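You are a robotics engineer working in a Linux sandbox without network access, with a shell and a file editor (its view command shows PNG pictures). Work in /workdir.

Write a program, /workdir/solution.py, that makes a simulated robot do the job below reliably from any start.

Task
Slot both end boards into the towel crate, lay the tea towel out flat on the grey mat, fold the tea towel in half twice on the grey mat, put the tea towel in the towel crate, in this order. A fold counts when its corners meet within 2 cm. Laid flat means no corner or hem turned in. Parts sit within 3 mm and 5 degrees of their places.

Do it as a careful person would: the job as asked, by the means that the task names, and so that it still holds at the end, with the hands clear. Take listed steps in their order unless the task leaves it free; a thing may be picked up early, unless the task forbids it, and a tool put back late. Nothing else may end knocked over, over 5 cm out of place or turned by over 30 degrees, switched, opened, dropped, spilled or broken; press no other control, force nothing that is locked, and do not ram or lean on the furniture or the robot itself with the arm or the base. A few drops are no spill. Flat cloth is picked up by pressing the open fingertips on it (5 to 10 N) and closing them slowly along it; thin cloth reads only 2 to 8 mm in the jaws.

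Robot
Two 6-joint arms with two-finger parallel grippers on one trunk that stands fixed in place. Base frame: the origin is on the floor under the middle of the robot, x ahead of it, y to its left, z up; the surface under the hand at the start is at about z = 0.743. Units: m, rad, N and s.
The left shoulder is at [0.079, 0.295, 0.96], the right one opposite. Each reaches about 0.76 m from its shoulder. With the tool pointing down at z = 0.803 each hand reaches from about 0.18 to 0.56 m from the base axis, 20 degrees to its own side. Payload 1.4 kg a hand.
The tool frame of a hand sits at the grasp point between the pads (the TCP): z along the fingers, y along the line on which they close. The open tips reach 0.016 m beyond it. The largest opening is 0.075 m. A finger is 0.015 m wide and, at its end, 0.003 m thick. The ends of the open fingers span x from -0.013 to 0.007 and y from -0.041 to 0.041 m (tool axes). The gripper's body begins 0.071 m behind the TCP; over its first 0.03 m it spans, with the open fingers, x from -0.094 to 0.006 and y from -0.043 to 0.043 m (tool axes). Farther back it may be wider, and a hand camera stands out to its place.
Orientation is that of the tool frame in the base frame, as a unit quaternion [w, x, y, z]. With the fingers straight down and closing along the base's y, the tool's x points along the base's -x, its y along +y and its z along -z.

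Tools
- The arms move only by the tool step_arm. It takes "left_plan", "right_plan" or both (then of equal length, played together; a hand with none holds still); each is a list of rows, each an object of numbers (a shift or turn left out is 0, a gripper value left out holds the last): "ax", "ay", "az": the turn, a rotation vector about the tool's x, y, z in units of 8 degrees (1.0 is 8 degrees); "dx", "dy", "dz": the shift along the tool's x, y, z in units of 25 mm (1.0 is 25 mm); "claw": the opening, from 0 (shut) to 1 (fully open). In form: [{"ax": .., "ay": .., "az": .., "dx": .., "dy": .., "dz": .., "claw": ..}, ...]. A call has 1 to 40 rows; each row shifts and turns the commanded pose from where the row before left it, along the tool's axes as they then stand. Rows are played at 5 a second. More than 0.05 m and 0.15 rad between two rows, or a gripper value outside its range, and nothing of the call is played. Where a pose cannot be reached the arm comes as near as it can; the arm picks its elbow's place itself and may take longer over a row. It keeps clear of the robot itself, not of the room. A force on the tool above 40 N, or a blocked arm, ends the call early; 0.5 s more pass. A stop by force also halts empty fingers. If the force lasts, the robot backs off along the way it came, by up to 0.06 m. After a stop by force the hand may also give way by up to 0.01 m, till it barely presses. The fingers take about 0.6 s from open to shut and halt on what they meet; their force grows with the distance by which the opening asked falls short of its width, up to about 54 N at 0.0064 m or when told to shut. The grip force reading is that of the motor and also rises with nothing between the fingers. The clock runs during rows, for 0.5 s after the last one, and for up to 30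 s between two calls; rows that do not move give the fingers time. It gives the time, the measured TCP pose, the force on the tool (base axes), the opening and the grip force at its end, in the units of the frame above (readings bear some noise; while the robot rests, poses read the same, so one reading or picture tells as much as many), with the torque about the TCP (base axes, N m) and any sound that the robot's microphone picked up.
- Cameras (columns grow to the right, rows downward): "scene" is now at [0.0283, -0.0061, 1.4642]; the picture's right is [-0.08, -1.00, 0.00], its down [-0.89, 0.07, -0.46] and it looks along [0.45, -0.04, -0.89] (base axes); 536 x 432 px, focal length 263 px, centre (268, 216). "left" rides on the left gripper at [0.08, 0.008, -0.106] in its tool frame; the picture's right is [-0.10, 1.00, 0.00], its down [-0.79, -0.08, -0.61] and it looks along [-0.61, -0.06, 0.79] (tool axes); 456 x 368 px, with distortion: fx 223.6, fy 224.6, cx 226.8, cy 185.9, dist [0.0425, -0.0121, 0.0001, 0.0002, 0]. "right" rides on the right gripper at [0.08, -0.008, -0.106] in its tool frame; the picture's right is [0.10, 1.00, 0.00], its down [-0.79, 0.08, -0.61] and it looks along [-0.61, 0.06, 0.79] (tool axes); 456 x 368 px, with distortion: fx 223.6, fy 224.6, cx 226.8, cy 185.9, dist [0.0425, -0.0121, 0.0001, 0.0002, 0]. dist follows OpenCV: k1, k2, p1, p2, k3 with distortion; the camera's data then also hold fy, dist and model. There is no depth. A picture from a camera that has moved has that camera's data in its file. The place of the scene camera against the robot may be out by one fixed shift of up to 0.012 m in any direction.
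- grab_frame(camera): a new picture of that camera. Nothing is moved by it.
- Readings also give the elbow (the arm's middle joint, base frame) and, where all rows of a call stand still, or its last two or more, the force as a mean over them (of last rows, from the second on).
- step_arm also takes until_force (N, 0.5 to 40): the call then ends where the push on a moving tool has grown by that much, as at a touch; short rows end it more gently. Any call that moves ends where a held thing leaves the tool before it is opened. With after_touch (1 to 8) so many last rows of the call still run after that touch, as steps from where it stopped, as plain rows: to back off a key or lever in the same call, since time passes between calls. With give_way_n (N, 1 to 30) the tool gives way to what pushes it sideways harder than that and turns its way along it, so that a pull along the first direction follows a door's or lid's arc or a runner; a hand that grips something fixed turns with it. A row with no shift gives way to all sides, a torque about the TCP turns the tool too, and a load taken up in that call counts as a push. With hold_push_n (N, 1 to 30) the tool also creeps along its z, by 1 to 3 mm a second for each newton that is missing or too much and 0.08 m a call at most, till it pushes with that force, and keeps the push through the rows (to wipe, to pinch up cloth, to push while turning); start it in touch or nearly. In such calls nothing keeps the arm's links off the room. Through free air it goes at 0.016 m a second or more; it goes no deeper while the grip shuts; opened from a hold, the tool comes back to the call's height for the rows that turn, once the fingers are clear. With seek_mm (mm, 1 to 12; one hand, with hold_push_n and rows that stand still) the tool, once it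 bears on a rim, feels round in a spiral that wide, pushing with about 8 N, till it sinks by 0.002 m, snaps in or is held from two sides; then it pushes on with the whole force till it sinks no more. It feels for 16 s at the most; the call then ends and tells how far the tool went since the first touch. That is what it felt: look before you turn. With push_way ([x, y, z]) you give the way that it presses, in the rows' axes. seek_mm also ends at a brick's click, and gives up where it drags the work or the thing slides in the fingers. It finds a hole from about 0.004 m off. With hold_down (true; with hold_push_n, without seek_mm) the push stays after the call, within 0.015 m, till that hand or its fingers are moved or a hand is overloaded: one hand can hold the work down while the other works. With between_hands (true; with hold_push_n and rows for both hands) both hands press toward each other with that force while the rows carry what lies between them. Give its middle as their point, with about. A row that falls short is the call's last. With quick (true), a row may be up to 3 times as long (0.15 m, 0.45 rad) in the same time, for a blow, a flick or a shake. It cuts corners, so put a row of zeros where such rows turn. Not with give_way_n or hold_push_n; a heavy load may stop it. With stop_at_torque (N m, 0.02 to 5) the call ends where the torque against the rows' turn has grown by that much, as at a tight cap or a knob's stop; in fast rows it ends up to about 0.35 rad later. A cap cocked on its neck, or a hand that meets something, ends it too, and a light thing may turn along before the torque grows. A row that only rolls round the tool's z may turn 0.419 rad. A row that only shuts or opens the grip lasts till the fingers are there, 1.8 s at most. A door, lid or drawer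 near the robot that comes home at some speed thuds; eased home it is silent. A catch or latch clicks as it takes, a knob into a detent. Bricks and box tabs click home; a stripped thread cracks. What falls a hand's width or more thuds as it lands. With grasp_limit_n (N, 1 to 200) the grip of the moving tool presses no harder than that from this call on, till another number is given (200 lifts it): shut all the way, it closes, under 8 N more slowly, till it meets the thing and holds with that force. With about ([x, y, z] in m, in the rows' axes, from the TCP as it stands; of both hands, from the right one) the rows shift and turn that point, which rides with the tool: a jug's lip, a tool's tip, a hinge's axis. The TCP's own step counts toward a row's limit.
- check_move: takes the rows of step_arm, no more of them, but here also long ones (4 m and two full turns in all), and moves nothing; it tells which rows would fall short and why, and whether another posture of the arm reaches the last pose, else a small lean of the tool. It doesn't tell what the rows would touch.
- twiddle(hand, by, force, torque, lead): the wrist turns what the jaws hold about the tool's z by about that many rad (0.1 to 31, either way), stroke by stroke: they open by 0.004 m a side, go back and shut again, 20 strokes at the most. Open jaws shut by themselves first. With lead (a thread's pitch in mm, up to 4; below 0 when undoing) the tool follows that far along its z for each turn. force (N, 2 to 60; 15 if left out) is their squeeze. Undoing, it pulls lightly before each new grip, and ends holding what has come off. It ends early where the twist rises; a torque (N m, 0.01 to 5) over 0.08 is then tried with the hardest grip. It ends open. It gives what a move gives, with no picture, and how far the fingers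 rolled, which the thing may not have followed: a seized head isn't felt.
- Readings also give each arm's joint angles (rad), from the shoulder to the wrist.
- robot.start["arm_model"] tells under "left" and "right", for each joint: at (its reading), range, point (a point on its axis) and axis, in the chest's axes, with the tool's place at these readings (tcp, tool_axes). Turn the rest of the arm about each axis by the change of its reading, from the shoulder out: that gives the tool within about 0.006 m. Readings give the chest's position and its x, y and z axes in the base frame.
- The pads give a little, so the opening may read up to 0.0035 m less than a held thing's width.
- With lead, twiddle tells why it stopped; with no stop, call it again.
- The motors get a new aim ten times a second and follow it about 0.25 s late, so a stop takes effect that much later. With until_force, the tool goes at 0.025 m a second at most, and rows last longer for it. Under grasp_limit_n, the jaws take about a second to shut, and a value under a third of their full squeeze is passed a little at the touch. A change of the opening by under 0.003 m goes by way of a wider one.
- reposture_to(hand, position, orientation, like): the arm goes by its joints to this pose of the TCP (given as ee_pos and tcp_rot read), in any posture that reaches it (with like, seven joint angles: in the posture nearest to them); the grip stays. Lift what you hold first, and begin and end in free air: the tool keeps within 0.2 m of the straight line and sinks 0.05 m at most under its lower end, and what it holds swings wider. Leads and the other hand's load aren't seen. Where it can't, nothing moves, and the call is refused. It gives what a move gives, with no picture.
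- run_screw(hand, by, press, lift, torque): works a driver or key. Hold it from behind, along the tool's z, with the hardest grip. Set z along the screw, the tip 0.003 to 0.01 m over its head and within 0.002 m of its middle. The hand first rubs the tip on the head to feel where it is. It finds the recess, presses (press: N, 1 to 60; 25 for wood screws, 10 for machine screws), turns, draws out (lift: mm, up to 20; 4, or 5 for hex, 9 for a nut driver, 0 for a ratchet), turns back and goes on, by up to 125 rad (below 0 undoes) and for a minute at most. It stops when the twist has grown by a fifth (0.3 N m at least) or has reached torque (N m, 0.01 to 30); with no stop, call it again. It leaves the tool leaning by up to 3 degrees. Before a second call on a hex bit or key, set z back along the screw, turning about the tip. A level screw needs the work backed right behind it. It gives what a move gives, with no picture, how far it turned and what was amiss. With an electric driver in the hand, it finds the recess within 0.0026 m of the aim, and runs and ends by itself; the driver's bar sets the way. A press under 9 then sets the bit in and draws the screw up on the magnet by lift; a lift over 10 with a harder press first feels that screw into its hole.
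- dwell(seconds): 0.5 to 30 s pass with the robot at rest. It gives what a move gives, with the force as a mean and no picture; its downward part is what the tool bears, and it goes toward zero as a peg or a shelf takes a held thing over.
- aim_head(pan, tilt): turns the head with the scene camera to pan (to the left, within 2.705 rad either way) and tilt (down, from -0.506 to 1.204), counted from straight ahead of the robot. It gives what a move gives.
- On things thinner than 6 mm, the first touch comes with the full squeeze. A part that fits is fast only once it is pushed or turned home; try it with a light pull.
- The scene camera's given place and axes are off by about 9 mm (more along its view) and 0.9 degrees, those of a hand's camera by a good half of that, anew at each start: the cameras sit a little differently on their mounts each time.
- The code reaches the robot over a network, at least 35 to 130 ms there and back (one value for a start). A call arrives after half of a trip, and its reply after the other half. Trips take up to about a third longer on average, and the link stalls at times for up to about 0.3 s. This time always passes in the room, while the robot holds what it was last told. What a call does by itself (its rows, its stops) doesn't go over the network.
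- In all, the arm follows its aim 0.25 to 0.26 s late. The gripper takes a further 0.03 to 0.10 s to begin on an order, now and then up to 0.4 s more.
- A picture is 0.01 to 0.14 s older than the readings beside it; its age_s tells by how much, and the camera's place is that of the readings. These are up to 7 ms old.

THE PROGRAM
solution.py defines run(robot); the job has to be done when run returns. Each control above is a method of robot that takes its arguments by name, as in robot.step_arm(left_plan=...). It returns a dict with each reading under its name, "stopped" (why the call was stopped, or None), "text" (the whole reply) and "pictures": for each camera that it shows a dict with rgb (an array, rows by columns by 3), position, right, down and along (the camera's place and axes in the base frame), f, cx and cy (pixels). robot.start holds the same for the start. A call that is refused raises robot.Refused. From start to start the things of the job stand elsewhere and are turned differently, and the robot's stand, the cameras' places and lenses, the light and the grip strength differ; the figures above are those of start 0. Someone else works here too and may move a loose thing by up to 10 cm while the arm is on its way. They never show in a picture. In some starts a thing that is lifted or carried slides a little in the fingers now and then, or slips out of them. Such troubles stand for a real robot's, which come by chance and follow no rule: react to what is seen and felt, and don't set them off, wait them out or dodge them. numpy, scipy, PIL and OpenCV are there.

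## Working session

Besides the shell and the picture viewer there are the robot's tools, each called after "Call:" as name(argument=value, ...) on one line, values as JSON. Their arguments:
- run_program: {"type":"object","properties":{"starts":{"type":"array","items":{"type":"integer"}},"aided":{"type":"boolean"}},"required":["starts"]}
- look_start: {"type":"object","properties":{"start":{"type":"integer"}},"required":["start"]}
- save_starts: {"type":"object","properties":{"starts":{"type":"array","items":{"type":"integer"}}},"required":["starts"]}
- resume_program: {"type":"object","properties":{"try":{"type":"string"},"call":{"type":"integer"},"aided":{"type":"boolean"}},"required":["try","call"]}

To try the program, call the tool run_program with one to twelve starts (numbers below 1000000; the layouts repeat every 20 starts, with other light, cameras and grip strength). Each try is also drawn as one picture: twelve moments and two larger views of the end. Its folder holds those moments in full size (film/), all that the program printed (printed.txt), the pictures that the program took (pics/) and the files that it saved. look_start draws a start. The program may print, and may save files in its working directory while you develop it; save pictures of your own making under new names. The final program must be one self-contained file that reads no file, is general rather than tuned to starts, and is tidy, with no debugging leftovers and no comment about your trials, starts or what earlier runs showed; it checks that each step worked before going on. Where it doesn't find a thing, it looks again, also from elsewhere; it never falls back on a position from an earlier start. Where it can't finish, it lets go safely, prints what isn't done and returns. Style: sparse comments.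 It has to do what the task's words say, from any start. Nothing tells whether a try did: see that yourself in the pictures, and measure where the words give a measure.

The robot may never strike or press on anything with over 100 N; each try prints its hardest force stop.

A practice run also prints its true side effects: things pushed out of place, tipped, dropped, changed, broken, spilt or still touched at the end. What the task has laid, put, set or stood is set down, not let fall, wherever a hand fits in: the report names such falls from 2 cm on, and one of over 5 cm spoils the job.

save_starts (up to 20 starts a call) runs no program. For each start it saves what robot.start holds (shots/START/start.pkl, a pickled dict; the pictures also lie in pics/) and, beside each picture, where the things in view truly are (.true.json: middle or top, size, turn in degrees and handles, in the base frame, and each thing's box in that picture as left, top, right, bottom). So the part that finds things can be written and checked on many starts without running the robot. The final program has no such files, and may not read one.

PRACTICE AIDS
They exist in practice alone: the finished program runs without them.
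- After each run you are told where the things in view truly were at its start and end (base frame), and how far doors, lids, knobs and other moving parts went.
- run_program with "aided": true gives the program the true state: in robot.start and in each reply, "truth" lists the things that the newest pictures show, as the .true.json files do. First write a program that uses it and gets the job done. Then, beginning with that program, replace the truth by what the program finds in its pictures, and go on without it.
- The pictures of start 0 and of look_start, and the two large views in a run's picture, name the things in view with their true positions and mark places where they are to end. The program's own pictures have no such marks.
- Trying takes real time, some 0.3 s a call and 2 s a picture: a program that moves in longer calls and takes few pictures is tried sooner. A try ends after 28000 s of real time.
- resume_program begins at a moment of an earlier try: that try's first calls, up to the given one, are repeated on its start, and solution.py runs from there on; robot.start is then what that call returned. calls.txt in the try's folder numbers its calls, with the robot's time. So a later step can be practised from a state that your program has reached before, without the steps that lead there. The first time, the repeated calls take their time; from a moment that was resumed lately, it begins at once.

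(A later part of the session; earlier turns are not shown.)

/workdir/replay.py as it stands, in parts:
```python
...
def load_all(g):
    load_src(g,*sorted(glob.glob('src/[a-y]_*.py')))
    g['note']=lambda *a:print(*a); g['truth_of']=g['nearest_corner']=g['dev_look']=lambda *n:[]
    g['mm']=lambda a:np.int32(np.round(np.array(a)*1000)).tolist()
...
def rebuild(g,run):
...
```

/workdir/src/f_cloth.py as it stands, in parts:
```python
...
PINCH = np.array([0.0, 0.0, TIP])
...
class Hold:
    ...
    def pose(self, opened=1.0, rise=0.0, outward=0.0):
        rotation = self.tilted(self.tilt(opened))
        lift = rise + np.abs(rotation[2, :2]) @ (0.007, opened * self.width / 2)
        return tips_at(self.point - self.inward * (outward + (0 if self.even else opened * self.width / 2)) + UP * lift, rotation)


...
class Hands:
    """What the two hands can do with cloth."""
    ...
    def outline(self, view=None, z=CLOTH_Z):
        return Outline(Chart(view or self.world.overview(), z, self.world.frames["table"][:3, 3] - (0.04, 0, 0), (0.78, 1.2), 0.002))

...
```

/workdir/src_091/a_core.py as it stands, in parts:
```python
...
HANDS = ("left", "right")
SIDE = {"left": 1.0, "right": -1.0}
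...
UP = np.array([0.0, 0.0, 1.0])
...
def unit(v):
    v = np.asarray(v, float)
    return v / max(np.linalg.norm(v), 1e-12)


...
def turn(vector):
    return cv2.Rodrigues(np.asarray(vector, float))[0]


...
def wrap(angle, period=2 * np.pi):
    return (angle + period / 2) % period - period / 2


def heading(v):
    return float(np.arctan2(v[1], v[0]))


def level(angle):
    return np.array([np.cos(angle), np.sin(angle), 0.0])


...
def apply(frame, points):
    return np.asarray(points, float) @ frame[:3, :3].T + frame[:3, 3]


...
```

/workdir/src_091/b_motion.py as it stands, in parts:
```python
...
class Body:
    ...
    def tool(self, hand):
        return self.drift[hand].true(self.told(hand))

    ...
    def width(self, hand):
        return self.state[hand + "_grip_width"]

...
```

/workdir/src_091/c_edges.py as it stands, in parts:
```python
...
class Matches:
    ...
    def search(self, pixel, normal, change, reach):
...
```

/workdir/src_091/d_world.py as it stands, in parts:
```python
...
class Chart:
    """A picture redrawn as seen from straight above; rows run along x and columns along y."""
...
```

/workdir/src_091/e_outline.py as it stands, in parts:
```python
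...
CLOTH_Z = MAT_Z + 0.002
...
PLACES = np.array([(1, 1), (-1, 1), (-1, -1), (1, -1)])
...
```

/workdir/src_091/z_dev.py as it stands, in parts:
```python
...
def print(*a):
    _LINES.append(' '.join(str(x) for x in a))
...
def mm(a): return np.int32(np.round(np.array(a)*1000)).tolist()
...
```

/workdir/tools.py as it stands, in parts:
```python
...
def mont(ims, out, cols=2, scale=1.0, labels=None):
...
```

```bash
cd /workdir && cat tmp/t80.py; cat replay.py | head -70; sed -n '/FLAT/,/STATE 1/p' runs/091_start113/out.txt | head -8 | cut -c1-260
```

```text
import re,glob
for f in sorted(glob.glob('runs/052_*/out.txt')+glob.glob('runs/043_*/out.txt')):
    sh=None
    for l in open(f):
        if 'FLAT' in l: sh=re.search(r"'shift': ([\d.]+)",l); sh=sh and sh[1] or '?'; p=None
        elif sh and 'pinch' in l: p=re.findall(r"c\d:(\d+)",l)
        elif sh and ('strip true' in l or 'FOLD' in l): print(f[5:18],sh,p,re.findall(r'true (\[.*?\])',l) or l[:150].strip()); sh=None
# goto(i) restores the state at picture i of a run and gives its localised view
from lib import *
SRC=['src/a_core.py','src/b_motion.py','src/c_edges.py','src/d_world.py']
def load_all(g):
    load_src(g,*sorted(glob.glob('src/[a-y]_*.py')))
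    g['note']=lambda *a:print(*a); g['truth_of']=g['nearest_corner']=g['dev_look']=lambda *n:[]
    g['mm']=lambda a:np.int32(np.round(np.array(a)*1000)).tolist()
class Replay:
    class Refused(Exception): pass
    def __init__(s,L): s.L=L; s.n=0; s.start=L[0][2]
    def grab_frame(s,camera): return s.L[s.n][2]
    def aim_head(s,**k): return s.state
def rebuild(g,run):
    L=getlog(run); R=Replay(L)
    if 'arm_model' not in R.start: R.start['arm_model']=pickle.load(open('shots/0/start.pkl','rb'))['arm_model']
    b=g['Body'](R); w=g['World'](b); b.park=lambda *a:None
    try: C=pickle.load(open(f'runs/{run}/cals.pkl','rb'))
    except FileNotFoundError: C={}
    def goto(i,look=True):
        j=i
        while 'left_ee_pos' not in L[j][2]: j-=1
        R.state=b.state=L[j][2]; R.n=i
        if C:
            c=C[max([k for k in C if k<=i] or [min(C)])]
            w.frames=dict(c['frames']); w.head=c['head']; w.mount=c['mount']
            for h,(v,d) in c['drift'].items(): D=b.drift[h]; D.values=v; D.doubt=d; D.settled=True; b.command[h]=c['command'][h]
        if L[i][0]!='grab_frame' or not look: return
        cam=L[i][1]['camera']
        return w.overview() if cam=='scene' else w.peek(cam)
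    return L,b,w,goto
def getset(g,*names):
    S=[s for n in names for s in pickle.load(open(n,'rb'))]
    for s in S:
        v=g['View'].__new__(g['View']); v.__dict__.update(s['view']); v.smooth=np.float32(v.smooth); s['v']=v; s['name']=s['run'][1:3]+'_'+s['run'].split('start')[1]+':'+str(s['i'])
    return S
[217 388s] FLAT 1.0 {'slant': 0.2, 'back': 0.08, 'plough': 0.004, 'past': -0.004, 'aside': -0.006, 'shift': 0.006, 'pre': 0.012, 'depth': 0.056, 'pin': 7.0, 'high': 0.115, 'grip': 200}
[223 406s] pinch {'left': ([458, 146], 1, 0.045, 0.0, 'c2:116', 0.0019), 'right': ([466, -261], 179, 0.045, 0.0, 'c0:120', 0.0019)}
[228 410s] taut 0.0129 0.4093
[229 410s] RIDGE [[590, -280, 744], [327, -266, 752], [344, 168, 744], [591, 155, 747]] 0.83
[235 426s] crate 170 0.914 0.0001
[235 426s] STATE 1 0.56 [430, 435, 169, 167] lt,rt,rb-lb [[-15, -32], [-451, -33], [-437, 5]] gaps [36, 40, 453]
[404 786s] FLAT 0.97 {'slant': 0.2, 'back': 0.08, 'plough': 0.004, 'past': -0.004, 'aside': -0.006, 'shift': 0.003, 'pre': 0.012, 'depth': 0.056, 'pin': 7.0, 'high': 0.095, 'grip': 200}
[410 805s] pinch {'left': ([487, 148], 1, 0.045, 0.0, 'c2:130', 0.0022), 'right': ([469, -255], -180, 0.045, 0.0, 'c0:118', 0.0025)}
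```

```bash
cd /workdir && cat src/b_motion.py; sed -n '/^class World/,$p' src/d_world.py
```

```text
# ---------------------------------------------------------------- motion

OPENING = 0.075
EMPTY = 0.0008
CRUISE = 0.92
ROW_KEYS = ("dx", "dy", "dz", "ax", "ay", "az")
ROW_UNITS = np.repeat([0.025, np.radians(8)], 3)


class Halted(Failed):
    """A move ended before its last row."""


def row_between(a, b):
    step = inverse(a) @ b
    return dict(zip(ROW_KEYS, (np.r_[step[:3, 3], turn_vector(step[:3, :3])] / ROW_UNITS).round(5).tolist()))


def row_step(row):
    values = ROW_UNITS * [row.get(key, 0.0) for key in ROW_KEYS]
    return pose(values[:3], turn(values[3:]))


def subdivided(tracks, longest):
    """Puts in rows wherever a step of a hand shifts or turns farther than one row may."""
    finer = {hand: track[:1] for hand, track in tracks.items()}
    for legs in zip(*(zip(track, track[1:]) for track in tracks.values())):
        count = int(max(max(gap(a[0], b[0]) / longest) for a, b in legs)) + 1
        for track, ((a, _), (b, width)) in zip(finer.values(), legs):
            track += [(blend(a, b, part / count), width) for part in range(1, count + 1)]
    return finer


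def paced(paths, speed, spin):
    """Resamples the hands' paths together into one pose a row."""
    legs = max(map(len, paths.values())) - 1
    paths = {hand: path + path[-1:] * (legs + 1 - len(path)) for hand, path in paths.items()}
    seconds = [max(max(np.divide(gap(*path[leg:leg + 2]), (speed, spin))) for path in paths.values()) + 1e-6 for leg in range(legs)]
    clock = np.r_[0, np.cumsum(seconds)]
    places = np.interp(np.linspace(0, clock[-1], int(5 * clock[-1]) + 2)[1:], clock, np.arange(legs + 1)).clip(0, legs - 1e-9)
    return {hand: [blend(*path[int(place):int(place) + 2], place % 1) for place in places] for hand, path in paths.items()}


class Body:
    """The robot, moved through true poses in the base frame."""

    def __init__(self, robot):
        self.robot = robot
        self.state = robot.start
        chest = pose(self.state["chest position"], np.array(self.state["chest axes"]).T)
        self.arms = {hand: Arm(robot.start["arm_model"][hand], chest) for hand in HANDS}
        self.drift = {hand: Drift(arm) for hand, arm in self.arms.items()}
        self.command = {hand: self.told(hand) for hand in HANDS}

    def told(self, hand):
        w, x, y, z = self.state[hand + "_tcp_rot"]
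        return pose(self.state[hand + "_ee_pos"], Rotation.from_quat([x, y, z, w]).as_matrix())

    def tool(self, hand):
        return self.drift[hand].true(self.told(hand))

    def aim(self, hand):
        return self.drift[hand].true(self.command[hand])

    def width(self, hand):
        return self.state[hand + "_grip_width"]

    def grips(self, hand):
        return self.width(hand) > EMPTY and (self.width(hand) < 0.01 or self.state[hand + "_grip_force"] > 3)

    def force(self, hand):
        return np.array(self.state[hand + "_wrist_force"])

    def look(self, camera):
        return View(self.robot.grab_frame(camera=camera)["pictures"][camera])

    def play(self, rows, **options):
        """Plays rows of step_arm and returns why they ended early, if they did."""
        try:
            self.state = self.robot.step_arm(**{hand + "_plan": plan for hand, plan in rows.items()}, **options)
        except self.robot.Refused as refusal:
            raise Failed(f"a move was refused: {refusal}") from refusal
        reason = self.state["stopped"] or next((f"{key}: {self.state[key]}" for key in self.state if "out of reach" in key), None)
        for hand, plan in rows.items():
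            self.command[hand] = self.told(hand) if reason else np.linalg.multi_dot([self.command[hand], *map(row_step, plan)])
        return reason

    def jaws(self, widths, **options):
        self.play({hand: [{"claw": width / OPENING}, {}] for hand, width in widths.items()}, **options)

    def step(self, tracks, **options):
        """Plays one row for each pose and opening (None keeps it) of the hands' tracks."""
        tracks = {hand: [(self.arms[hand].nearest(self.drift[hand].told(tool)), width) for tool, width in track] for hand, track in tracks.items()}
        longest = np.array([0.048, 0.145]) * (3 if options.get("quick") else 1)
        while any(tracks.values()):
            tracks = subdivided({hand: [(self.command[hand], None), *track] for hand, track in tracks.items()}, longest)
            rows = {hand: [row_between(last, told) | ({} if width is None else {"claw": float(np.clip(width / OPENING, 0, 1))})
                           for (last, _), (told, width) in zip(track, track[1:41])] for hand, track in tracks.items()}
            holding = [hand for hand in HANDS if self.grips(hand)]
            reason = self.play(rows, **options)
            if reason and ("left the tool" not in reason or any(self.width(hand) < EMPTY for hand in holding)):
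                raise Halted(reason)
            played = int(re.search(r"\d+", f"{reason} 40")[0])
            tracks = {hand: track[1 + max(played, 1):] for hand, track in tracks.items()}

    def follow(self, paths, speed=0.2, spin=0.6, width=None, **options):
        """Leads the hands together through their lists of poses."""
        paths = paced({hand: [self.aim(hand), *path] for hand, path in paths.items()}, speed, spin)
        widths = width if isinstance(width, dict) else dict.fromkeys(paths, width)
        self.step({hand: [(tool, widths[hand]) for tool in path] for hand, path in paths.items()}, **options)

    def move(self, hand, *path, **options):
        self.follow({hand: path}, **options)

    def sink(self, hand, push):
        """How far below a surface the command must lie for the soft arm to push with that force."""
        return 0.003 + 0.0042 * push * norm((self.told(hand)[:3, 3] - self.arms[hand].base)[:2])

    def astray(self, hand):
        """How far, sideways, the hand has come to rest from its command."""
        return at((self.told(hand) - self.command[hand])[:3, 3], 0.0)

    def room(self, hand, tool):
        return self.arms[hand].room(self.drift[hand].told(tool))

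    def off_trunk(self, hand, tool, width=0.0):
        return self.arms[hand].off_trunk(self.drift[hand].told(tool), width)

    def in_reach(self, hand, goal, about=(0, 0, 0)):
        """The pose, leaned about a point of the tool as far as the arm's reach or the trunk demands."""
        arm, point = self.arms[hand], apply(goal, about)
        swing = np.cross(level(arm.bearing(point)), UP)
        found = []
        for lean in np.radians([*range(0, -27 * int(point[0] < 0.35), -3), *range(0, 110, 2)]):
            rotation = turn(lean * swing) @ goal[:3, :3]
            leaned = pose(point - rotation @ about, rotation)
            if arm.room(leaned) > 0 and self.room(hand, leaned) > 0.08:
                found.append((self.off_trunk(hand, leaned, self.width(hand)), leaned))
                if found[-1][0] > 0.01 or len(found) > 9:
                    break
        if not found:
            raise Failed(f"the {hand} hand cannot reach {point.round(2)}")
        return max(found, key=lambda option: option[0])[1]

    def risen(self, hand, tool):
        return self.in_reach(hand, shifted(tool, UP * (CRUISE - tool[2, 3]))) if tool[2, 3] < CRUISE else tool

    def waiting(self, hand, swivel=0.0):
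        angle = SIDE[hand] * swivel
        return pose(at(self.arms[hand].base + 0.29 * level(angle), 0.97), downward(angle))

    def route(self, hand, *stops):
        """Joint-wise from stop to stop, kept at the cruising height."""
        arm = self.arms[hand]
        joints = [arm.joints(stop) for stop in stops]
        between = [arm.forward(q) for a, b in zip(joints, joints[1:]) for q in np.linspace(a, b, 12 // (len(stops) - 1) + 1)[1:]]
        return [self.risen(hand, tool) if tool[2, 3] < CRUISE - 0.01 else tool for tool in between]

    def between_arms(self, paths):
        """The least gap between the arms along paths of equal length."""
        return float(apart(*(np.array([self.arms[hand].balls(tool, self.width(hand)) for tool in paths.get(hand, [self.tool(hand)])])
                             for hand in HANDS)).min())

    def clearance(self, paths):
        trunk = min(self.off_trunk(hand, tool, self.width(hand)) for hand, path in paths.items() for tool in path)
        return min(trunk, self.between_arms(paths) - 0.008)

    def aloft(self, tools):
        """Poses at the cruising height over these, moved aside where the arms would meet there."""
        for aside in (0.0, 0.03, 0.06, 0.09):
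            risen = {hand: self.risen(hand, shifted(tool, (0, SIDE[hand] * aside, 0))) for hand, tool in tools.items()}
            if self.between_arms({hand: [tool] for hand, tool in risen.items()}) > 0.04:
                break
        return risen

    def travel(self, goals, width=None, speed=0.22):
        """Up, across and down to the goals, by the first way that keeps the arms clear."""
        starts, ends = self.aloft({hand: self.aim(hand) for hand in goals}), self.aloft(goals)
        enough = min(0.015, self.clearance({hand: [starts[hand], ends[hand]] for hand in goals}) - 0.004)
        ways = []
        for detours, late in itertools.product(((), HANDS[:1], HANDS[1:], HANDS), (None, *HANDS)):
            paths = {}
            for hand in goals:
                route = self.route(hand, starts[hand], *[self.waiting(hand)] * (hand in detours), ends[hand])
                paths[hand] = [starts[hand]] * 8 + route if hand == late else [starts[hand]] + route + route[-1:] * 7
            ways.append((self.clearance(paths), paths))
            if ways[-1][0] > enough:
                break
        room, paths = max(ways, key=lambda way: way[0])
        if room < enough - 0.02:
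            raise Failed("the arms have no clear way")
        self.follow({hand: path + [goals[hand]] for hand, path in paths.items()}, speed=speed, spin=0.68, width=width)

    def park(self, hands=HANDS):
        goals = {hand: self.waiting(hand, 1.1) for hand in hands}
        goals = {hand: goal for hand, goal in goals.items() if gap(self.tool(hand), goal)[0] > 0.06}
        if goals:
            self.travel(goals)
class World:
    """Where the things are, and pictures whose cameras have been placed against them."""

    SLIDING = np.array([1, 1, 0, 0, 0, 4.0])

    def __init__(self, body):
        self.body = body
        self.boxes = furniture()
        self.frames = {}
        self.head = np.eye(4)
        self.mount = {}

    def refine(self, view, loose, reaches, sway=np.zeros((6, 6)), fixed=(), mount=np.eye(4)):
        """Fits loose parts (with the spread of each freedom) and the camera (with the root of its covariance)."""
        carrier = view.pose @ inverse(mount)

        def arrange(values):
            frames = dict(self.frames)
            for part, by in zip(loose, values[6:].reshape(-1, 6)):
                by = by * loose[part]
                frames[part] = frames[part] @ pose(by[:3], turn(by[3:]))
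            return frames, nudged(carrier, sway @ values[:6]) @ mount

        boxes = [box for box in self.boxes if box.part in self.frames]
        values, doubt, matches = align(view, boxes, arrange, 6 + 6 * len(loose), (*loose, *fixed), reaches)
        return Fit(*arrange(values), sway @ values[:6], sway @ doubt[:6, :6] @ sway.T, matches)

    def survey(self):
        """Finds the table, the mat and the crate, and sets the scene camera right against them."""
        self.body.park()
        for pan, tilt in ((0.0, 1.1), (-0.2, 1.0), (0.2, 1.0), (0.0, 1.2)):
            self.body.state = self.body.robot.aim_head(pan=pan, tilt=tilt)
            if self.find_furniture(self.body.look("scene")):
                return
        raise Failed("the mat and the crate are not to be seen")

    def find_furniture(self, view):
        rgb = Chart(view, TABLE_Z, (0.55, 0), (0.9, 1.6), 0.004).rgb + 4
        blueness = np.log(rgb[..., 2] / rgb[..., 0])
        blue = largest(morph((blueness > np.percentile(blueness, 90) - 0.14) & (rgb[..., 2] > 100), cv2.MORPH_OPEN, 1))
        if not blue.any():
            return False
        view.smooth *= np.float32(COLOURS["table"] / np.median(rgb[blue] - 4, axis=0))
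        chart = Chart(view, TABLE_Z, (0.55, 0), (0.9, 1.6), 0.004)
        table = hull(blue)
        dark = largest(morph(table & (chart.rgb.max(2) < 135) & ~wooden(chart.rgb), cv2.MORPH_OPEN, 2))
        found = {"table": chart.frame(table, TABLE.prod()), "mat": chart.frame(dark, MAT ** 2)}
        if any(frame is None for frame in found.values()):
            return False
        self.frames.update(found)
        if not self.find_wood(view):
            return False
        loose = dict.fromkeys(("table", "mat", "crate"), 0.03 * self.SLIDING)
        fit = self.refine(view, loose, (14, 7, 3, 2), np.diag([0.008] * 3 + [0.012] * 3))
        self.frames, self.head = fit.frames, inverse(view.told) @ fit.camera
        return min(fit.share("mat"), fit.share("crate")) > 0.4

    def find_wood(self, view):
        """Roughly places the crate and the board rest: the two wooden things on the table."""
        high, low = (Chart(view, TABLE_Z + z, (0.55, 0), (0.9, 1.6), 0.004) for z in (0.035, 0.012))
        on_table = self.within("table", low.points, TABLE / 2 + 0.008)
        crate = high.frame(largest(morph(wooden(high.rgb) & on_table, cv2.MORPH_OPEN, 4)), CRATE[:2].prod())
        if crate is None:
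            return False
        self.frames["crate"] = crate
        rest = wooden(low.rgb) & self.within("table", low.points, TABLE / 2 - 0.015) & ~self.within("crate", low.points, CRATE[:2] / 2 + 0.07)
        rest = largest(morph(morph(rest, cv2.MORPH_OPEN, 1), cv2.MORPH_CLOSE, 6))
        rest = low.frame(rest, 0.7 * REST[:2].prod(), spread=2.5)
        if rest is not None:
            self.frames["rest"] = rest
        return True

    def find_crate(self, view):
        if self.find_wood(view):
            fit = self.refine(view, {"crate": 0.03 * self.SLIDING}, (10, 5, 3, 2))
            self.frames = fit.frames
            if fit.share("crate") > 0.3:
                return
        raise Failed("the crate is not to be seen")

    def crate_stays(self, view):
        view = copy.copy(view)
        view.hidden = view.hidden | morph(reddish(view.smooth), cv2.MORPH_DILATE, 9)
        fit = self.refine(view, {"crate": 0.01 * self.SLIDING}, (5, 3, 2))
        note('crate', fit.count("crate"), fit.share("crate"), gap(fit.frames["crate"], self.frames["crate"])[0])
        return fit.share("crate") > 0.3 and gap(fit.frames["crate"], self.frames["crate"])[0] < 0.008

    @staticmethod
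    def cover(view, points):
        if apply(inverse(view.pose), points)[:, 2].min() > 0.01:
            cv2.fillConvexPoly(view.hidden, cv2.convexHull(np.int32(view.project(points).clip(-3000, 3000))), 1)

    def cover_arms(self, view, hands):
        for hand in hands:
            for *centre, radius in self.body.arms[hand].balls(self.body.tool(hand), self.body.width(hand)):
                self.cover(view, centre + 1.1 * radius * BALL)

    def off_things(self, tool, width):
        """How far a hand stays from the walls of the crate and from the boards."""
        points = apply(tool, hand_outline(width))
        gaps = []
        for box in self.boxes:
            if box.part in self.frames and box.half[2] > 0.005 and not box.fine:
                beyond = np.abs(apply(inverse(self.frames[box.part]), points) - box.centre) - box.half
                gaps.append((np.linalg.norm(np.maximum(beyond, 0), axis=1) + np.minimum(beyond.max(1), 0)).min())
        return min(gaps)

    def within(self, part, points, half):
        return (np.abs(apply(inverse(self.frames[part]), points)[..., :2]) < half).all(-1)

    def balance(self, view):
        """Takes the colour cast out of a picture by the mat and the table in it."""
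        pixels = np.stack(np.meshgrid(*(np.arange(2, n, 6) for n in view.rgb.shape[1::-1])), -1).reshape(-1, 2)
        pixels = pixels[view.hidden[pixels[:, 1], pixels[:, 0]] == 0]
        points = view.on_level(pixels, TABLE_Z)
        expected = np.where(self.within("mat", points, MAT / 2)[:, None], COLOURS["mat"], COLOURS["table"])
        gains = np.log(expected / (view.smooth[pixels[:, 1], pixels[:, 0]] + 1))[self.within("table", points, TABLE / 2)]
        gain = np.zeros(3)
        for radius in (0.4, 0.2, 0.12):
            near = np.abs(gains - gain).max(1, initial=0) < radius
            if near.sum() > 30:
                gain = np.median(gains[near], axis=0)
        view.smooth *= np.float32(np.exp(gain))

    def overview(self):
        view = self.body.look("scene")
        view.pose = view.told @ self.head
        self.cover_arms(view, HANDS)
        self.balance(view)
        return view

    def peek(self, hand):
        return self.place(hand, self.body.look(hand), self.body.told(hand), self.body.width(hand), [OTHER[hand]])

    def place(self, hand, view, told, width, others=()):
        """Finds where a hand's camera was from the furniture it shows, and lets the arm learn from that."""
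        drift, mount = self.body.drift[hand], self.mount[hand]
        view.pose = drift.true(told) @ mount
        view.hidden = gripper_mask(view, mount, width)
        self.cover_arms(view, others)
        self.balance(view)
        uncovered = view.hidden
        view.hidden = uncovered | morph(reddish(view.smooth), cv2.MORPH_DILATE, 14)
        fit = self.refine(view, {"crate": 0.002 * self.SLIDING}, (22, 11, 5, 3, 2)[2 * drift.settled:],
                          np.linalg.cholesky(drift.covariance(told)), ("mat", "table"), mount)
        view.hidden = uncovered
        view.agreement = fit.share()
        if fit.count() > 50 and fit.share() > 0.45:
            drift.learn(told, fit.change, fit.doubt)
            view.pose = fit.camera
        return view

    def calibrate(self):
        """Shows each hand's camera the mat from several postures."""
        body, shots = self.body, {hand: [] for hand in HANDS}
        stances = [(0.33, 0.30, 0.97, -0.2, 0.0), (0.50, 0.27, 0.92, -1.3, 0.2), (0.42, 0.17, 0.92, 0.8, 0.0),
                   (0.36, 0.19, 0.92, -1.6, 0.1), (0.50, 0.17, 0.92, -0.2, 0.3), (0.48, 0.44, 0.92, 0.0, 0.0), (0.36, 0.44, 0.92, 0.2, 0.0)]
        for number, (x, y, z, yaw, lean) in enumerate(stances):
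            body.travel({hand: body.in_reach(hand, pose((x, SIDE[hand] * y, z), downward(SIDE[hand] * yaw, lean, -0.6 * SIDE[hand])))
                         for hand in HANDS}, width=OPENING)
            for hand in HANDS:
                shots[hand].append((body.look(hand), body.told(hand), body.width(hand)))
            if number >= 5 and all([self.find_mount(hand, shots[hand]) for hand in HANDS]):
                break
        for hand in HANDS:
            self.find_drift(hand, shots[hand])

    def find_drift(self, hand, shots):
        """Fits the pictures in turn, from other guesses for the wrist's error till they agree well."""
        body, trials = self.body, []
        for number, wrist in enumerate(itertools.product((0.0, 0.06, -0.06), repeat=2)):
            body.drift[hand] = Drift(body.arms[hand], wrist)
            first = (number + 1) % len(shots)
            trials.append((np.mean([self.place(hand, *shot).agreement for shot in shots[first:] + shots[:first]]), body.drift[hand]))
            if trials[-1][0] > 0.72:
                break
        note('drift', hand, [round(float(t[0]), 2) for t in trials])
        body.drift[hand] = max(trials, key=lambda trial: trial[0])[1]
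        body.drift[hand].settled = True

    def find_mount(self, hand, shots):
        view, told, width = shots[0]
        mount = self.mount[hand] = inverse(told) @ view.told
        tips = find_fingertips([shot[0] for shot in shots], mount, width)
        if tips is None:
            return False
        spread = np.repeat([0.005, 0.008], 3)
        fit = optimize.least_squares(
            lambda v: np.r_[(view.project(finger_ends(width), nudged(mount, v * spread)) - tips).ravel() / 0.3, v], np.zeros(6))
        if fit.cost < 20:
            self.mount[hand] = nudged(mount, fit.x * spread)
        return fit.cost < 20
```

```bash
cd /workdir && cat > tmp/t82.py <<'E'
from replay import *
import re
load_all(globals())
for run in sorted(glob.glob('runs/091_*')+glob.glob('runs/052_*')):
    run=run[5:]
    if run.endswith('121'): continue
    txt=open('runs/'+run+'/out.txt').read().splitlines()
    if not any('FLAT' in l for l in txt): continue
    L,b,w,goto=rebuild(globals(),run)
    def T(i):
        m=w.frames['mat']; h=heading(m[:3,0]); F=m@pose([0,0,0],turn(UP*(wrap(h,np.pi/2)-h)))@pose([-.445,.07,-.74])
        for n,kw,o in L[:i+1][::-1]:
            for t in o.get('truth',[]):
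                if t['name']=='tea towel': return apply(F,t['own_corners'])
    for k,l in enumerate(txt):
        if 'FLAT' not in l: continue
        a=int(re.match(r'\[(\d+)',l)[1]); sh=re.search(r"'shift': ([\d.]+)",l)[1]
        ps=[]
        for m in txt[k+1:]:
            if 'pinch' in m: ps.append(int(re.match(r'\[(\d+)',m)[1]))
            else: break
        if not ps: continue
        p=ps[-1]
        e=[i for i in range(p+1,len(L)) if L[i][0]=='grab_frame' and L[i][1]['camera']=='scene']
        if len(e)<2: continue
        e=e[1] if run.startswith('091') else e[0]
        goto(p,False)
        c=T(a); cen=c.mean(0)
        ax=max([unit(c[1]-c[0]+c[2]-c[3]),unit(c[2]-c[1]+c[3]-c[0])],key=lambda v:abs(v[1])); ax*=np.sign(ax[1]); A=np.array([ax,np.cross(ax,UP)])
        idx=[int((c@(q@A)).argmax()) for q in PLACES]
        c0,c1,c2=T(a)[idx],T(p)[idx],T(e)[idx]
        s=''
        for h,(t,bo) in zip(HANDS,((0,3),(1,2))):
            tip=apply(b.tool(h),PINCH)
            mid=(c0[t]+c0[bo])/2
            s+=' | off %3d in %3d W %d far %3d near %3d d %3d grip %.1f => %3d'%(mm((tip-mid)@A[1]),mm(-(tip-mid)@A[0]*SIDE[h]),mm((c0[t]-c0[bo])@A[1]),mm((c1[t]-c0[t])@A[1]),mm((c1[bo]-c0[bo])@A[1]),mm((c1[t]+c1[bo]-2*tip)@A[1]),b.width(h)*1000,mm((c2[t]-c2[bo])@level(.2)))
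        print(run[:3],run[-3:],sh,len(ps),s)
E
./py tmp/t82.py
```

```text
052 100 0.01 1  | off  -8 in  12 W 313 far -30 near  20 d   6 grip 2.8 =>   0 | off -10 in   7 W 300 far -17 near  16 d  19 grip 2.6 =>   6
052 101 0.006 1  | off  -4 in  11 W 316 far -15 near  22 d  15 grip 2.2 =>  -3 | off  -3 in  18 W 310 far -14 near  25 d  16 grip 2.1 =>   4
052 101 0.01 1  | off  -8 in  11 W 314 far -22 near  19 d  14 grip 2.7 =>   2 | off  -7 in  19 W 300 far -14 near  17 d  17 grip 2.9 =>   8
052 102 0.006 1  | off  -5 in  16 W 315 far -18 near  21 d  12 grip 2.0 =>   3 | off  -6 in  11 W 313 far -17 near  23 d  17 grip 2.0 =>   2
052 102 0.01 1  | off  -3 in  15 W 309 far -16 near  23 d  12 grip 2.0 =>   3 | off  -5 in  10 W 308 far -20 near  20 d   9 grip 1.9 =>  -6
052 103 0.01 1  | off -10 in  11 W 315 far -24 near  45 d  41 grip 2.6 =>  20 | off  -9 in  15 W 316 far -26 near  15 d   6 grip 2.3 =>   4
052 103 0.01 1  | off -11 in  13 W 308 far -20 near  19 d  21 grip 2.6 =>   3 | off  -8 in   2 W 311 far -25 near  19 d  10 grip 2.6 =>   2
052 104 0.01 1  | off  -9 in  13 W 316 far -24 near  42 d  37 grip 2.5 =>  19 | off -11 in  15 W 315 far -26 near  16 d  12 grip 2.2 =>   5
052 107 0.006 1  | off  -6 in  13 W 317 far -19 near  23 d  17 grip 2.2 =>   4 | off   1 in  12 W 312 far -10 near  27 d  15 grip 2.3 =>  -2
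052 107 0.01 1  | off -13 in   7 W 298 far -16 near  23 d  33 grip 2.5 =>   3 | off  -5 in   6 W 300 far -15 near  40 d  35 grip 2.3 =>   8
052 108 0.01 1  | off  -5 in  12 W 315 far -17 near  22 d  16 grip 2.7 =>   6 | off -10 in  10 W 303 far -17 near  18 d  20 grip 2.3 =>   4
052 108 0.006 1  | off  -7 in  10 W 314 far -17 near  22 d  19 grip 2.8 =>   4 | off  -2 in  15 W 312 far -32 near  35 d   7 grip 1.9 =>   1
052 109 0.01 1  | off  -8 in  10 W 312 far -20 near  19 d  16 grip 2.3 =>  -1 | off  -1 in  -4 W 238 far   0 near  22 d  24 grip 2.6 =>  44
052 110 0.01 1  | off  -4 in  13 W 313 far -15 near  24 d  17 grip 2.7 =>   7 | off  -9 in   9 W 311 far -25 near  19 d  12 grip 2.7 =>   1
052 111 0.01 1  | off  -8 in  13 W 312 far  -9 near  36 d  42 grip 2.1 =>  54 | off -11 in  14 W 311 far -23 near  18 d  16 grip 2.3 =>   4
052 111 0.01 1  | off  -8 in  12 W 310 far -20 near  17 d  13 grip 2.8 =>   9 | off  -5 in  13 W 313 far -18 near  23 d  15 grip 2.9 =>  -2
091 112 0.003 1  | off   2 in  14 W 312 far -22 near  16 d -10 grip 2.6 => -34 | off  -6 in   4 W 287 far -27 near   8 d  -6 grip 2.2 => -24
091 112 0.003 1  | off   1 in   6 W 307 far -21 near  21 d  -3 grip 2.8 => -27 | off   7 in   6 W 304 far  -8 near  26 d   5 grip 2.7 => -11
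091 113 0.006 1  | off  -4 in  13 W 316 far -14 near  45 d  39 grip 1.9 => -32 | off   0 in  15 W 312 far -29 near  14 d -16 grip 1.9 => -38
091 113 0.003 1  | off  -2 in   7 W 300 far -18 near  12 d  -3 grip 2.2 => -28 | off   3 in   8 W 304 far -24 near  41 d  11 grip 2.5 => -36
091 114 0.006 1  | off  -5 in  13 W 314 far -17 near  21 d  13 grip 2.8 =>   5 | off  -8 in  11 W 313 far -22 near  19 d  13 grip 2.7 =>   0
091 114 0.006 1  | off   0 in  13 W 316 far -15 near  21 d   5 grip 2.3 =>   4 | off  -4 in   8 W 302 far -15 near  19 d  13 grip 2.9 =>   1
091 115 0.006 1  | off  -7 in  -5 W 281 far -39 near  24 d  -2 grip 2.6 => -47 | off  -3 in  10 W 315 far -17 near  24 d  12 grip 2.7 =>  -2
091 115 0.003 1  | off  -3 in  18 W 305 far -24 near  30 d  13 grip 2.5 => -31 | off  -2 in  12 W 304 far -25 near  16 d  -4 grip 2.1 => -33
091 116 0.003 1  | off   3 in  13 W 313 far -27 near  38 d   6 grip 2.7 => -32 | off  -1 in  14 W 315 far -13 near  21 d  10 grip 2.9 =>   4
091 118 0.006 1  | off  -4 in  12 W 308 far -28 near  14 d  -7 grip 2.1 => -27 | off   1 in  16 W 304 far -15 near  18 d   2 grip 2.4 =>  -6
091 119 0.006 1  | off  -3 in  17 W 314 far -16 near  22 d  11 grip 2.9 =>   5 | off  -8 in  14 W 316 far -25 near  17 d   7 grip 2.6 =>   1
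091 120 0.003 1  | off   2 in  10 W 308 far -22 near  20 d  -7 grip 2.7 => -18 | off  -2 in   8 W 312 far -13 near  32 d  23 grip 8.0 =>  -7
091 120 0.003 1  | off   4 in   8 W 292 far  -1 near  21 d  12 grip 2.3 =>   1 | off   1 in  14 W 309 far -24 near  20 d  -7 grip 1.6 => -23
091 122 0.006 1  | off  -5 in  12 W 309 far -16 near  22 d  17 grip 2.9 =>   4 | off  -6 in  10 W 312 far -20 near  25 d  16 grip 2.6 =>   2
091 122 0.006 1  | off  -2 in  13 W 316 far -14 near  24 d  15 grip 2.6 =>   7 | off  -3 in   7 W 315 far -19 near  20 d   8 grip 2.8 =>  -2
091 123 0.003 1  | off  -2 in   9 W 304 far -20 near  21 d   5 grip 2.9 => -30 | off  -3 in  15 W 313 far -16 near  24 d  14 grip 2.7 =>   4
```

```bash
cd /workdir && cat tmp/looks3.py; for s in 112 116 119 122; do echo == $s; grep -E "\] (look|flaws|smooth|relay|FLAT)" runs/091_start$s/out.txt | sed -E 's/, \[-?[0-9]+, -?[0-9]+\]\)/)/g; s/\{.*//; s/ [0-9]+s\]/]/' | awk '/look/{printf "\n%s",$0; next}{ $1=""; printf "%s",$0}' | tr -d '(),' | grep -E "look (0.9|1.0)" | cut -c1-170; done
```

```text
# usage: looks.py cols scale tag run...   rectified scene pictures at notes with that tag
from replay import *
import re
load_all(globals()); note=lambda *a:None
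ims=[];lab=[]
for run in sys.argv[4:]:
    L,b,w,goto=rebuild(globals(),run)
    for l in open(f'runs/{run}/out.txt'):
        m=re.match(r'\[(\d+) \d+s\] (%s)'%sys.argv[3],l)
        if not m: continue
        i=int(m[1])
        while L[i][0]!='grab_frame' or L[i][1]['camera']!='scene': i-=1
        v=goto(i); ch=Chart(v,CLOTH_Z,Hands(w).outline(v).points.mean(0),(.38,.5),.0015)
        ims.append(np.uint8(ch.rgb.clip(0,255))[::-1,::-1].copy()); lab.append(run.split('start')[1]+':'+str(i))
mont(ims,'tmp/v.png',int(sys.argv[1]),float(sys.argv[2]),lab)
== 112
[194] look 0.97 0.94 [0.3 1.0 0.6 0.7] [406 437 314 288] dent 20 flaws [1.5 0.3 0.5 0.6 3.9] smooth [318 148] ['left']
[201] look 0.97 0.94 [0.2 1.0 0.7 0.7] [407 436 313 290] dent 18 flaws [1.4 0.3 0.5 0.5 3.7] smooth [315 149] ['left']
[208] look 0.98 0.94 [0.2 1.0 0.8 0.5] [407 434 312 294] dent 18 flaws [1.4 0.3 0.5 0.4 4.0] relay False
[225] look 1.01 0.96 [0.6 0.9 0.0 1.0] [433 423 296 315] dent 20 flaws [1.5 0.3 1.3 0.5 0.4] smooth [590 -149] ['right']
[232] look 1.00 0.96 [0.6 0.9 0.0 0.9] [434 423 296 314] dent 22 flaws [1.7 0.3 1.4 0.4 0.4] smooth [588 -149] ['right']
[239] look 1.00 0.96 [0.5 0.9 0.0 0.9] [433 420 298 313] dent 23 flaws [1.7 0.2 1.7 0.4 0.4] relay True
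[255] look 1.03 0.98 [0.7 0.0 0.8 0.9] [412 433 312 315] dent 10 flaws [0.8 0.4 0.7 1.0 0.5] FLAT 0.98
[376] look 0.99 0.96 [0.8 0.8 0.4 0.8] [436 394 318 314] dent 19 flaws [1.5 0.5 0.8 0.8 0.4] smooth [548 -267] ['right']
[383] look 0.99 0.95 [0.9 0.9 0.0 0.7] [434 387 310 314] dent 22 flaws [1.7 0.6 1.7 0.5 0.4] smooth [618 -255] ['right']
[390] look 0.99 0.95 [0.9 0.7 0.0 0.8] [434 377 316 314] dent 23 flaws [1.7 0.5 0.6 0.8 0.4] smooth [574 137] ['left']
[397] look 0.99 0.95 [0.7 0.8 0.0 0.9] [434 385 310 313] dent 21 flaws [1.6 0.5 1.5 0.6 0.3] relay True
[413] look 1.00 0.97 [0.2 0.3 0.0 0.9] [410 430 300 309] dent 16 flaws [1.3 0.6 0.8 0.7 0.6] smooth [346 159] ['left']
[420] look 1.01 0.97 [0.3 0.4 0.0 0.9] [412 425 306 310] dent 15 flaws [1.2 0.7 1.4 0.8 0.5] smooth [628 -253] ['right']
[427] look 1.00 0.96 [0.3 0.3 0.0 0.9] [411 421 304 310] dent 16 flaws [1.2 0.9 1.0 0.8 0.3] smooth [344 161] ['left']
[434] look 1.00 0.96 [0.3 0.3 0.0 0.9] [412 420 304 309] dent 16 flaws [1.2 0.9 0.9 0.8 0.5] relay False
[452] look 1.03 0.99 [0.5 0.6 0.5 0.7] [431 429 317 310] dent 8 flaws [0.6 0.3 0.4 0.7 0.4] FLAT 0.99
== 116
[190] look 0.90 0.87 [0.6 0.0 0.8 0.6] [394 434 273 282] dent 20 relay False
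[207] look 1.05 1.0 [0.8 0.8 0.9 0.8] [435 439 320 323] dent 3 flaws [0.2 0.4 0.4 0.6 0.5] FLAT 1.0
[329] look 0.99 0.94 [0.5 0.7 0.7 0.8] [422 439 321 292] dent 41 flaws [3.1 0.5 0.4 0.8 1.9] smooth [454 117] ['left']
[336] look 0.99 0.94 [0.4 0.8 0.8 0.8] [426 440 318 284] dent 44 flaws [3.4 0.9 0.6 0.6 1.8] smooth [454 113] ['left']
[343] look 0.98 0.94 [0.3 0.6 0.7 0.7] [424 440 320 284] dent 45 flaws [3.4 0.8 0.5 0.7 1.7] relay False
[359] look 1.04 1.0 [0.3 0.7 0.6 0.9] [431 437 320 308] dent 8 flaws [0.6 0.4 0.5 0.8 1.1] smooth [304 151] ['left']
[366] look 1.04 1.0 [0.1 0.8 0.6 0.8] [431 437 319 306] dent 9 flaws [0.7 0.4 0.6 0.8 2.5] smooth [305 150] ['left']
[373] look 1.05 0.99 [0.2 0.6 0.6 0.7] [432 438 320 305] dent 7 flaws [0.6 0.4 0.5 0.8 2.4] smooth [304 151] ['left']
[380] look 1.05 0.99 [0.2 0.6 0.7 0.8] [428 438 320 307] dent 8 flaws [0.6 0.4 0.5 0.9 2.5] relay True
[395] look 0.99 0.94 [0.0 0.4 0.5 0.8] [422 436 292 264] dent 26 flaws [2.0 0.4 0.7 1.8 0.7] smooth [348 131] ['left']
[402] look 0.99 0.94 [0.0 0.4 0.5 0.8] [428 437 291 259] dent 25 flaws [1.9 1.1 1.7 2.4 0.6] relay False
[423] look 1.01 0.95 [0.0 0.8 0.8 0.5] [418 427 314 311] dent 20 flaws [1.6 0.6 0.7 0.5 0.9] smooth [588 -81] ['right']
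[430] look 1.00 0.94 [0.0 0.7 0.8 0.5] [417 426 309 311] dent 21 flaws [1.6 0.7 0.7 0.5 1.0] smooth [588 -55] ['right']
[437] look 0.99 0.94 [0.0 0.7 0.8 0.5] [413 425 307 310] dent 20 flaws [1.5 0.8 0.8 0.5 1.1] relay False
[452] look 0.98 0.92 [0.0 0.7 0.8 0.0] [425 392 317 298] dent 25 flaws [1.9 1.9 0.7 0.6 1.3] smooth [564 -7] ['right']
[459] look 0.95 0.89 [0.0 0.7 0.9 0.0] [413 384 307 302] dent 24 relay True
[477] look 1.04 0.99 [0.4 0.2 0.6 0.6] [431 434 284 311] dent 9 flaws [0.7 0.8 0.6 1.6 0.4] smooth [319 -276] ['right']
[484] look 1.04 0.99 [0.3 0.3 0.6 0.5] [427 434 291 310] dent 8 flaws [0.6 0.8 0.6 1.4 0.4] smooth [314 -270] ['right']
[491] look 1.03 0.99 [0.3 0.0 0.7 0.5] [418 434 289 310] dent 12 flaws [0.9 0.7 0.7 1.6 0.3] smooth [316 -261] ['right']
[498] look 1.03 0.99 [0.5 0.0 0.7 0.4] [421 434 289 309] dent 12 flaws [0.9 0.9 0.6 1.4 0.3] relay False
== 119
[204] look 1.05 1.0 [0.9 0.8 0.6 0.9] [436 440 319 320] dent 3 flaws [0.3 0.6 0.2 0.5 0.5] FLAT 1.0
[368] look 1.01 0.96 [0.8 0.7 0.7 0.4] [434 419 302 311] dent 18 flaws [1.4 0.6 0.4 0.3 0.5] smooth [584 -180] ['right']
[375] look 1.01 0.96 [0.8 0.7 0.7 0.4] [434 412 306 312] dent 17 flaws [1.3 0.8 0.4 0.3 0.6] smooth [586 -186] ['right']
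[382] look 1.00 0.95 [0.9 0.8 0.8 0.5] [432 406 312 313] dent 21 flaws [1.6 0.8 0.3 0.3 0.6] smooth [588 -164] ['right']
[389] look 1.00 0.95 [0.8 0.8 0.6 0.4] [423 414 304 306] dent 15 flaws [1.1 0.6 0.4 0.3 0.5] relay True
[405] look 0.98 0.93 [0.7 0.5 0.8 0.7] [420 434 301 300] dent 36 flaws [2.8 0.4 0.5 0.3 0.6] smooth [480 116] ['left']
[412] look 0.99 0.93 [0.7 0.5 0.8 0.3] [419 432 301 298] dent 21 flaws [1.6 0.8 0.5 0.4 0.6] smooth [482 130] ['left']
[419] look 0.99 0.93 [0.7 0.5 0.8 0.4] [419 432 301 298] dent 21 flaws [1.6 0.7 0.5 0.4 0.6] smooth [484 130] ['left']
[426] look 0.99 0.93 [0.7 0.5 0.7 0.4] [419 432 301 298] dent 21 flaws [1.6 0.7 0.5 0.4 0.6] relay False
[441] look 0.99 0.94 [0.8 0.6 0.8 0.5] [432 423 311 314] dent 25 flaws [1.9 0.9 0.4 0.5 0.7] smooth [578 28] ['left']
[448] look 0.98 0.92 [1.0 0.6 0.8 0.7] [432 418 311 310] dent 24 flaws [1.8 0.9 0.3 0.6 0.5] smooth [582 -44] ['left']
[455] look 0.97 0.92 [0.9 0.6 0.8 0.7] [427 418 312 310] dent 24 flaws [1.8 1.0 0.4 0.5 0.5] smooth [582 18] ['left']
[462] look 0.96 0.91 [0.9 0.5 0.8 0.4] [428 403 311 304] dent 26 flaws [2.0 1.5 0.4 0.3 0.5] relay True
== 122
[203] look 1.01 0.97 [0.9 0.9 0.7 0.3] [434 432 321 324] dent 13 flaws [1.0 0.7 0.6 0.5 0.5] smooth [589 11] ['right']
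[210] look 1.00 0.95 [0.9 0.9 0.8 0.3] [430 424 319 322] dent 15 flaws [1.1 0.7 0.6 0.5 0.4] smooth [589 3] ['right']
[217] look 1.00 0.95 [0.9 0.9 0.9 0.3] [430 424 317 323] dent 15 flaws [1.2 0.8 0.5 0.5 0.4] smooth [589 -5] ['right']
[224] look 0.99 0.95 [0.9 0.9 0.9 0.4] [428 423 315 322] dent 15 flaws [1.2 0.7 0.4 0.5 0.4] relay True
[240] look 1.01 0.96 [0.7 0.5 0.8 0.8] [427 435 291 312] dent 10 flaws [0.7 0.3 0.5 1.5 0.8] smooth [312 -259] ['right']
[247] look 1.01 0.96 [0.7 0.0 0.8 0.7] [425 435 279 312] dent 14 flaws [1.1 0.6 0.5 0.9 0.6] smooth [601 -245] ['right']
[254] look 1.01 0.96 [0.7 0.0 0.9 0.7] [421 436 288 312] dent 10 flaws [0.8 0.3 0.5 1.4 0.8] smooth [317 -257] ['right']
[261] look 1.01 0.96 [0.6 0.4 0.9 0.7] [425 436 292 312] dent 9 flaws [0.7 0.3 0.5 1.9 0.8] relay False
[282] look 1.03 1.0 [0.8 0.7 0.9 0.7] [430 437 309 316] dent 5 flaws [0.4 0.6 0.3 0.3 0.7] FLAT 1.0
[386] look 0.93 0.9 [0.1 0.0 0.9 0.5] [389 436 284 304] dent 34 relay False
[402] look 1.02 0.98 [0.1 0.8 0.9 0.9] [423 428 312 311] dent 9 flaws [0.7 0.4 0.5 0.3 1.0] smooth [285 155] ['left']
[409] look 1.03 0.98 [0.7 0.8 0.9 0.9] [433 428 312 316] dent 7 flaws [0.5 0.4 0.6 0.3 0.6] FLAT 0.98
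```

```bash
cd /workdir && cat > tmp/looks4.py <<'E'
# usage: looks4.py cols scale run:i,j ...   rectified pictures (scene or hand) of the towel
from replay import *
load_all(globals()); note=lambda *a:None
ims=[];lab=[]
for a in sys.argv[3:]:
    run,ii=a.split(':'); L,b,w,goto=rebuild(globals(),run)
    for i in map(int,ii.split(',')):
        while L[i][0]!='grab_frame': i-=1
        v=goto(i); ch=Chart(v,CLOTH_Z,Hands(w).outline(v).points.mean(0),(.38,.5),.0012)
        ims.append(np.uint8(ch.rgb.clip(0,255))[::-1,::-1].copy()); lab.append(run.split('start')[1]+':'+str(i))
mont(ims,'tmp/v.png',int(sys.argv[1]),float(sys.argv[2]),lab)
E
./py tmp/looks4.py 4 1 091_start119:368,405,441 091_start122:203 091_start112:225,376 091_start116:329,359,423 091_start114:326 091_start115:391 091_start113:352
```

```text
(no output)
```

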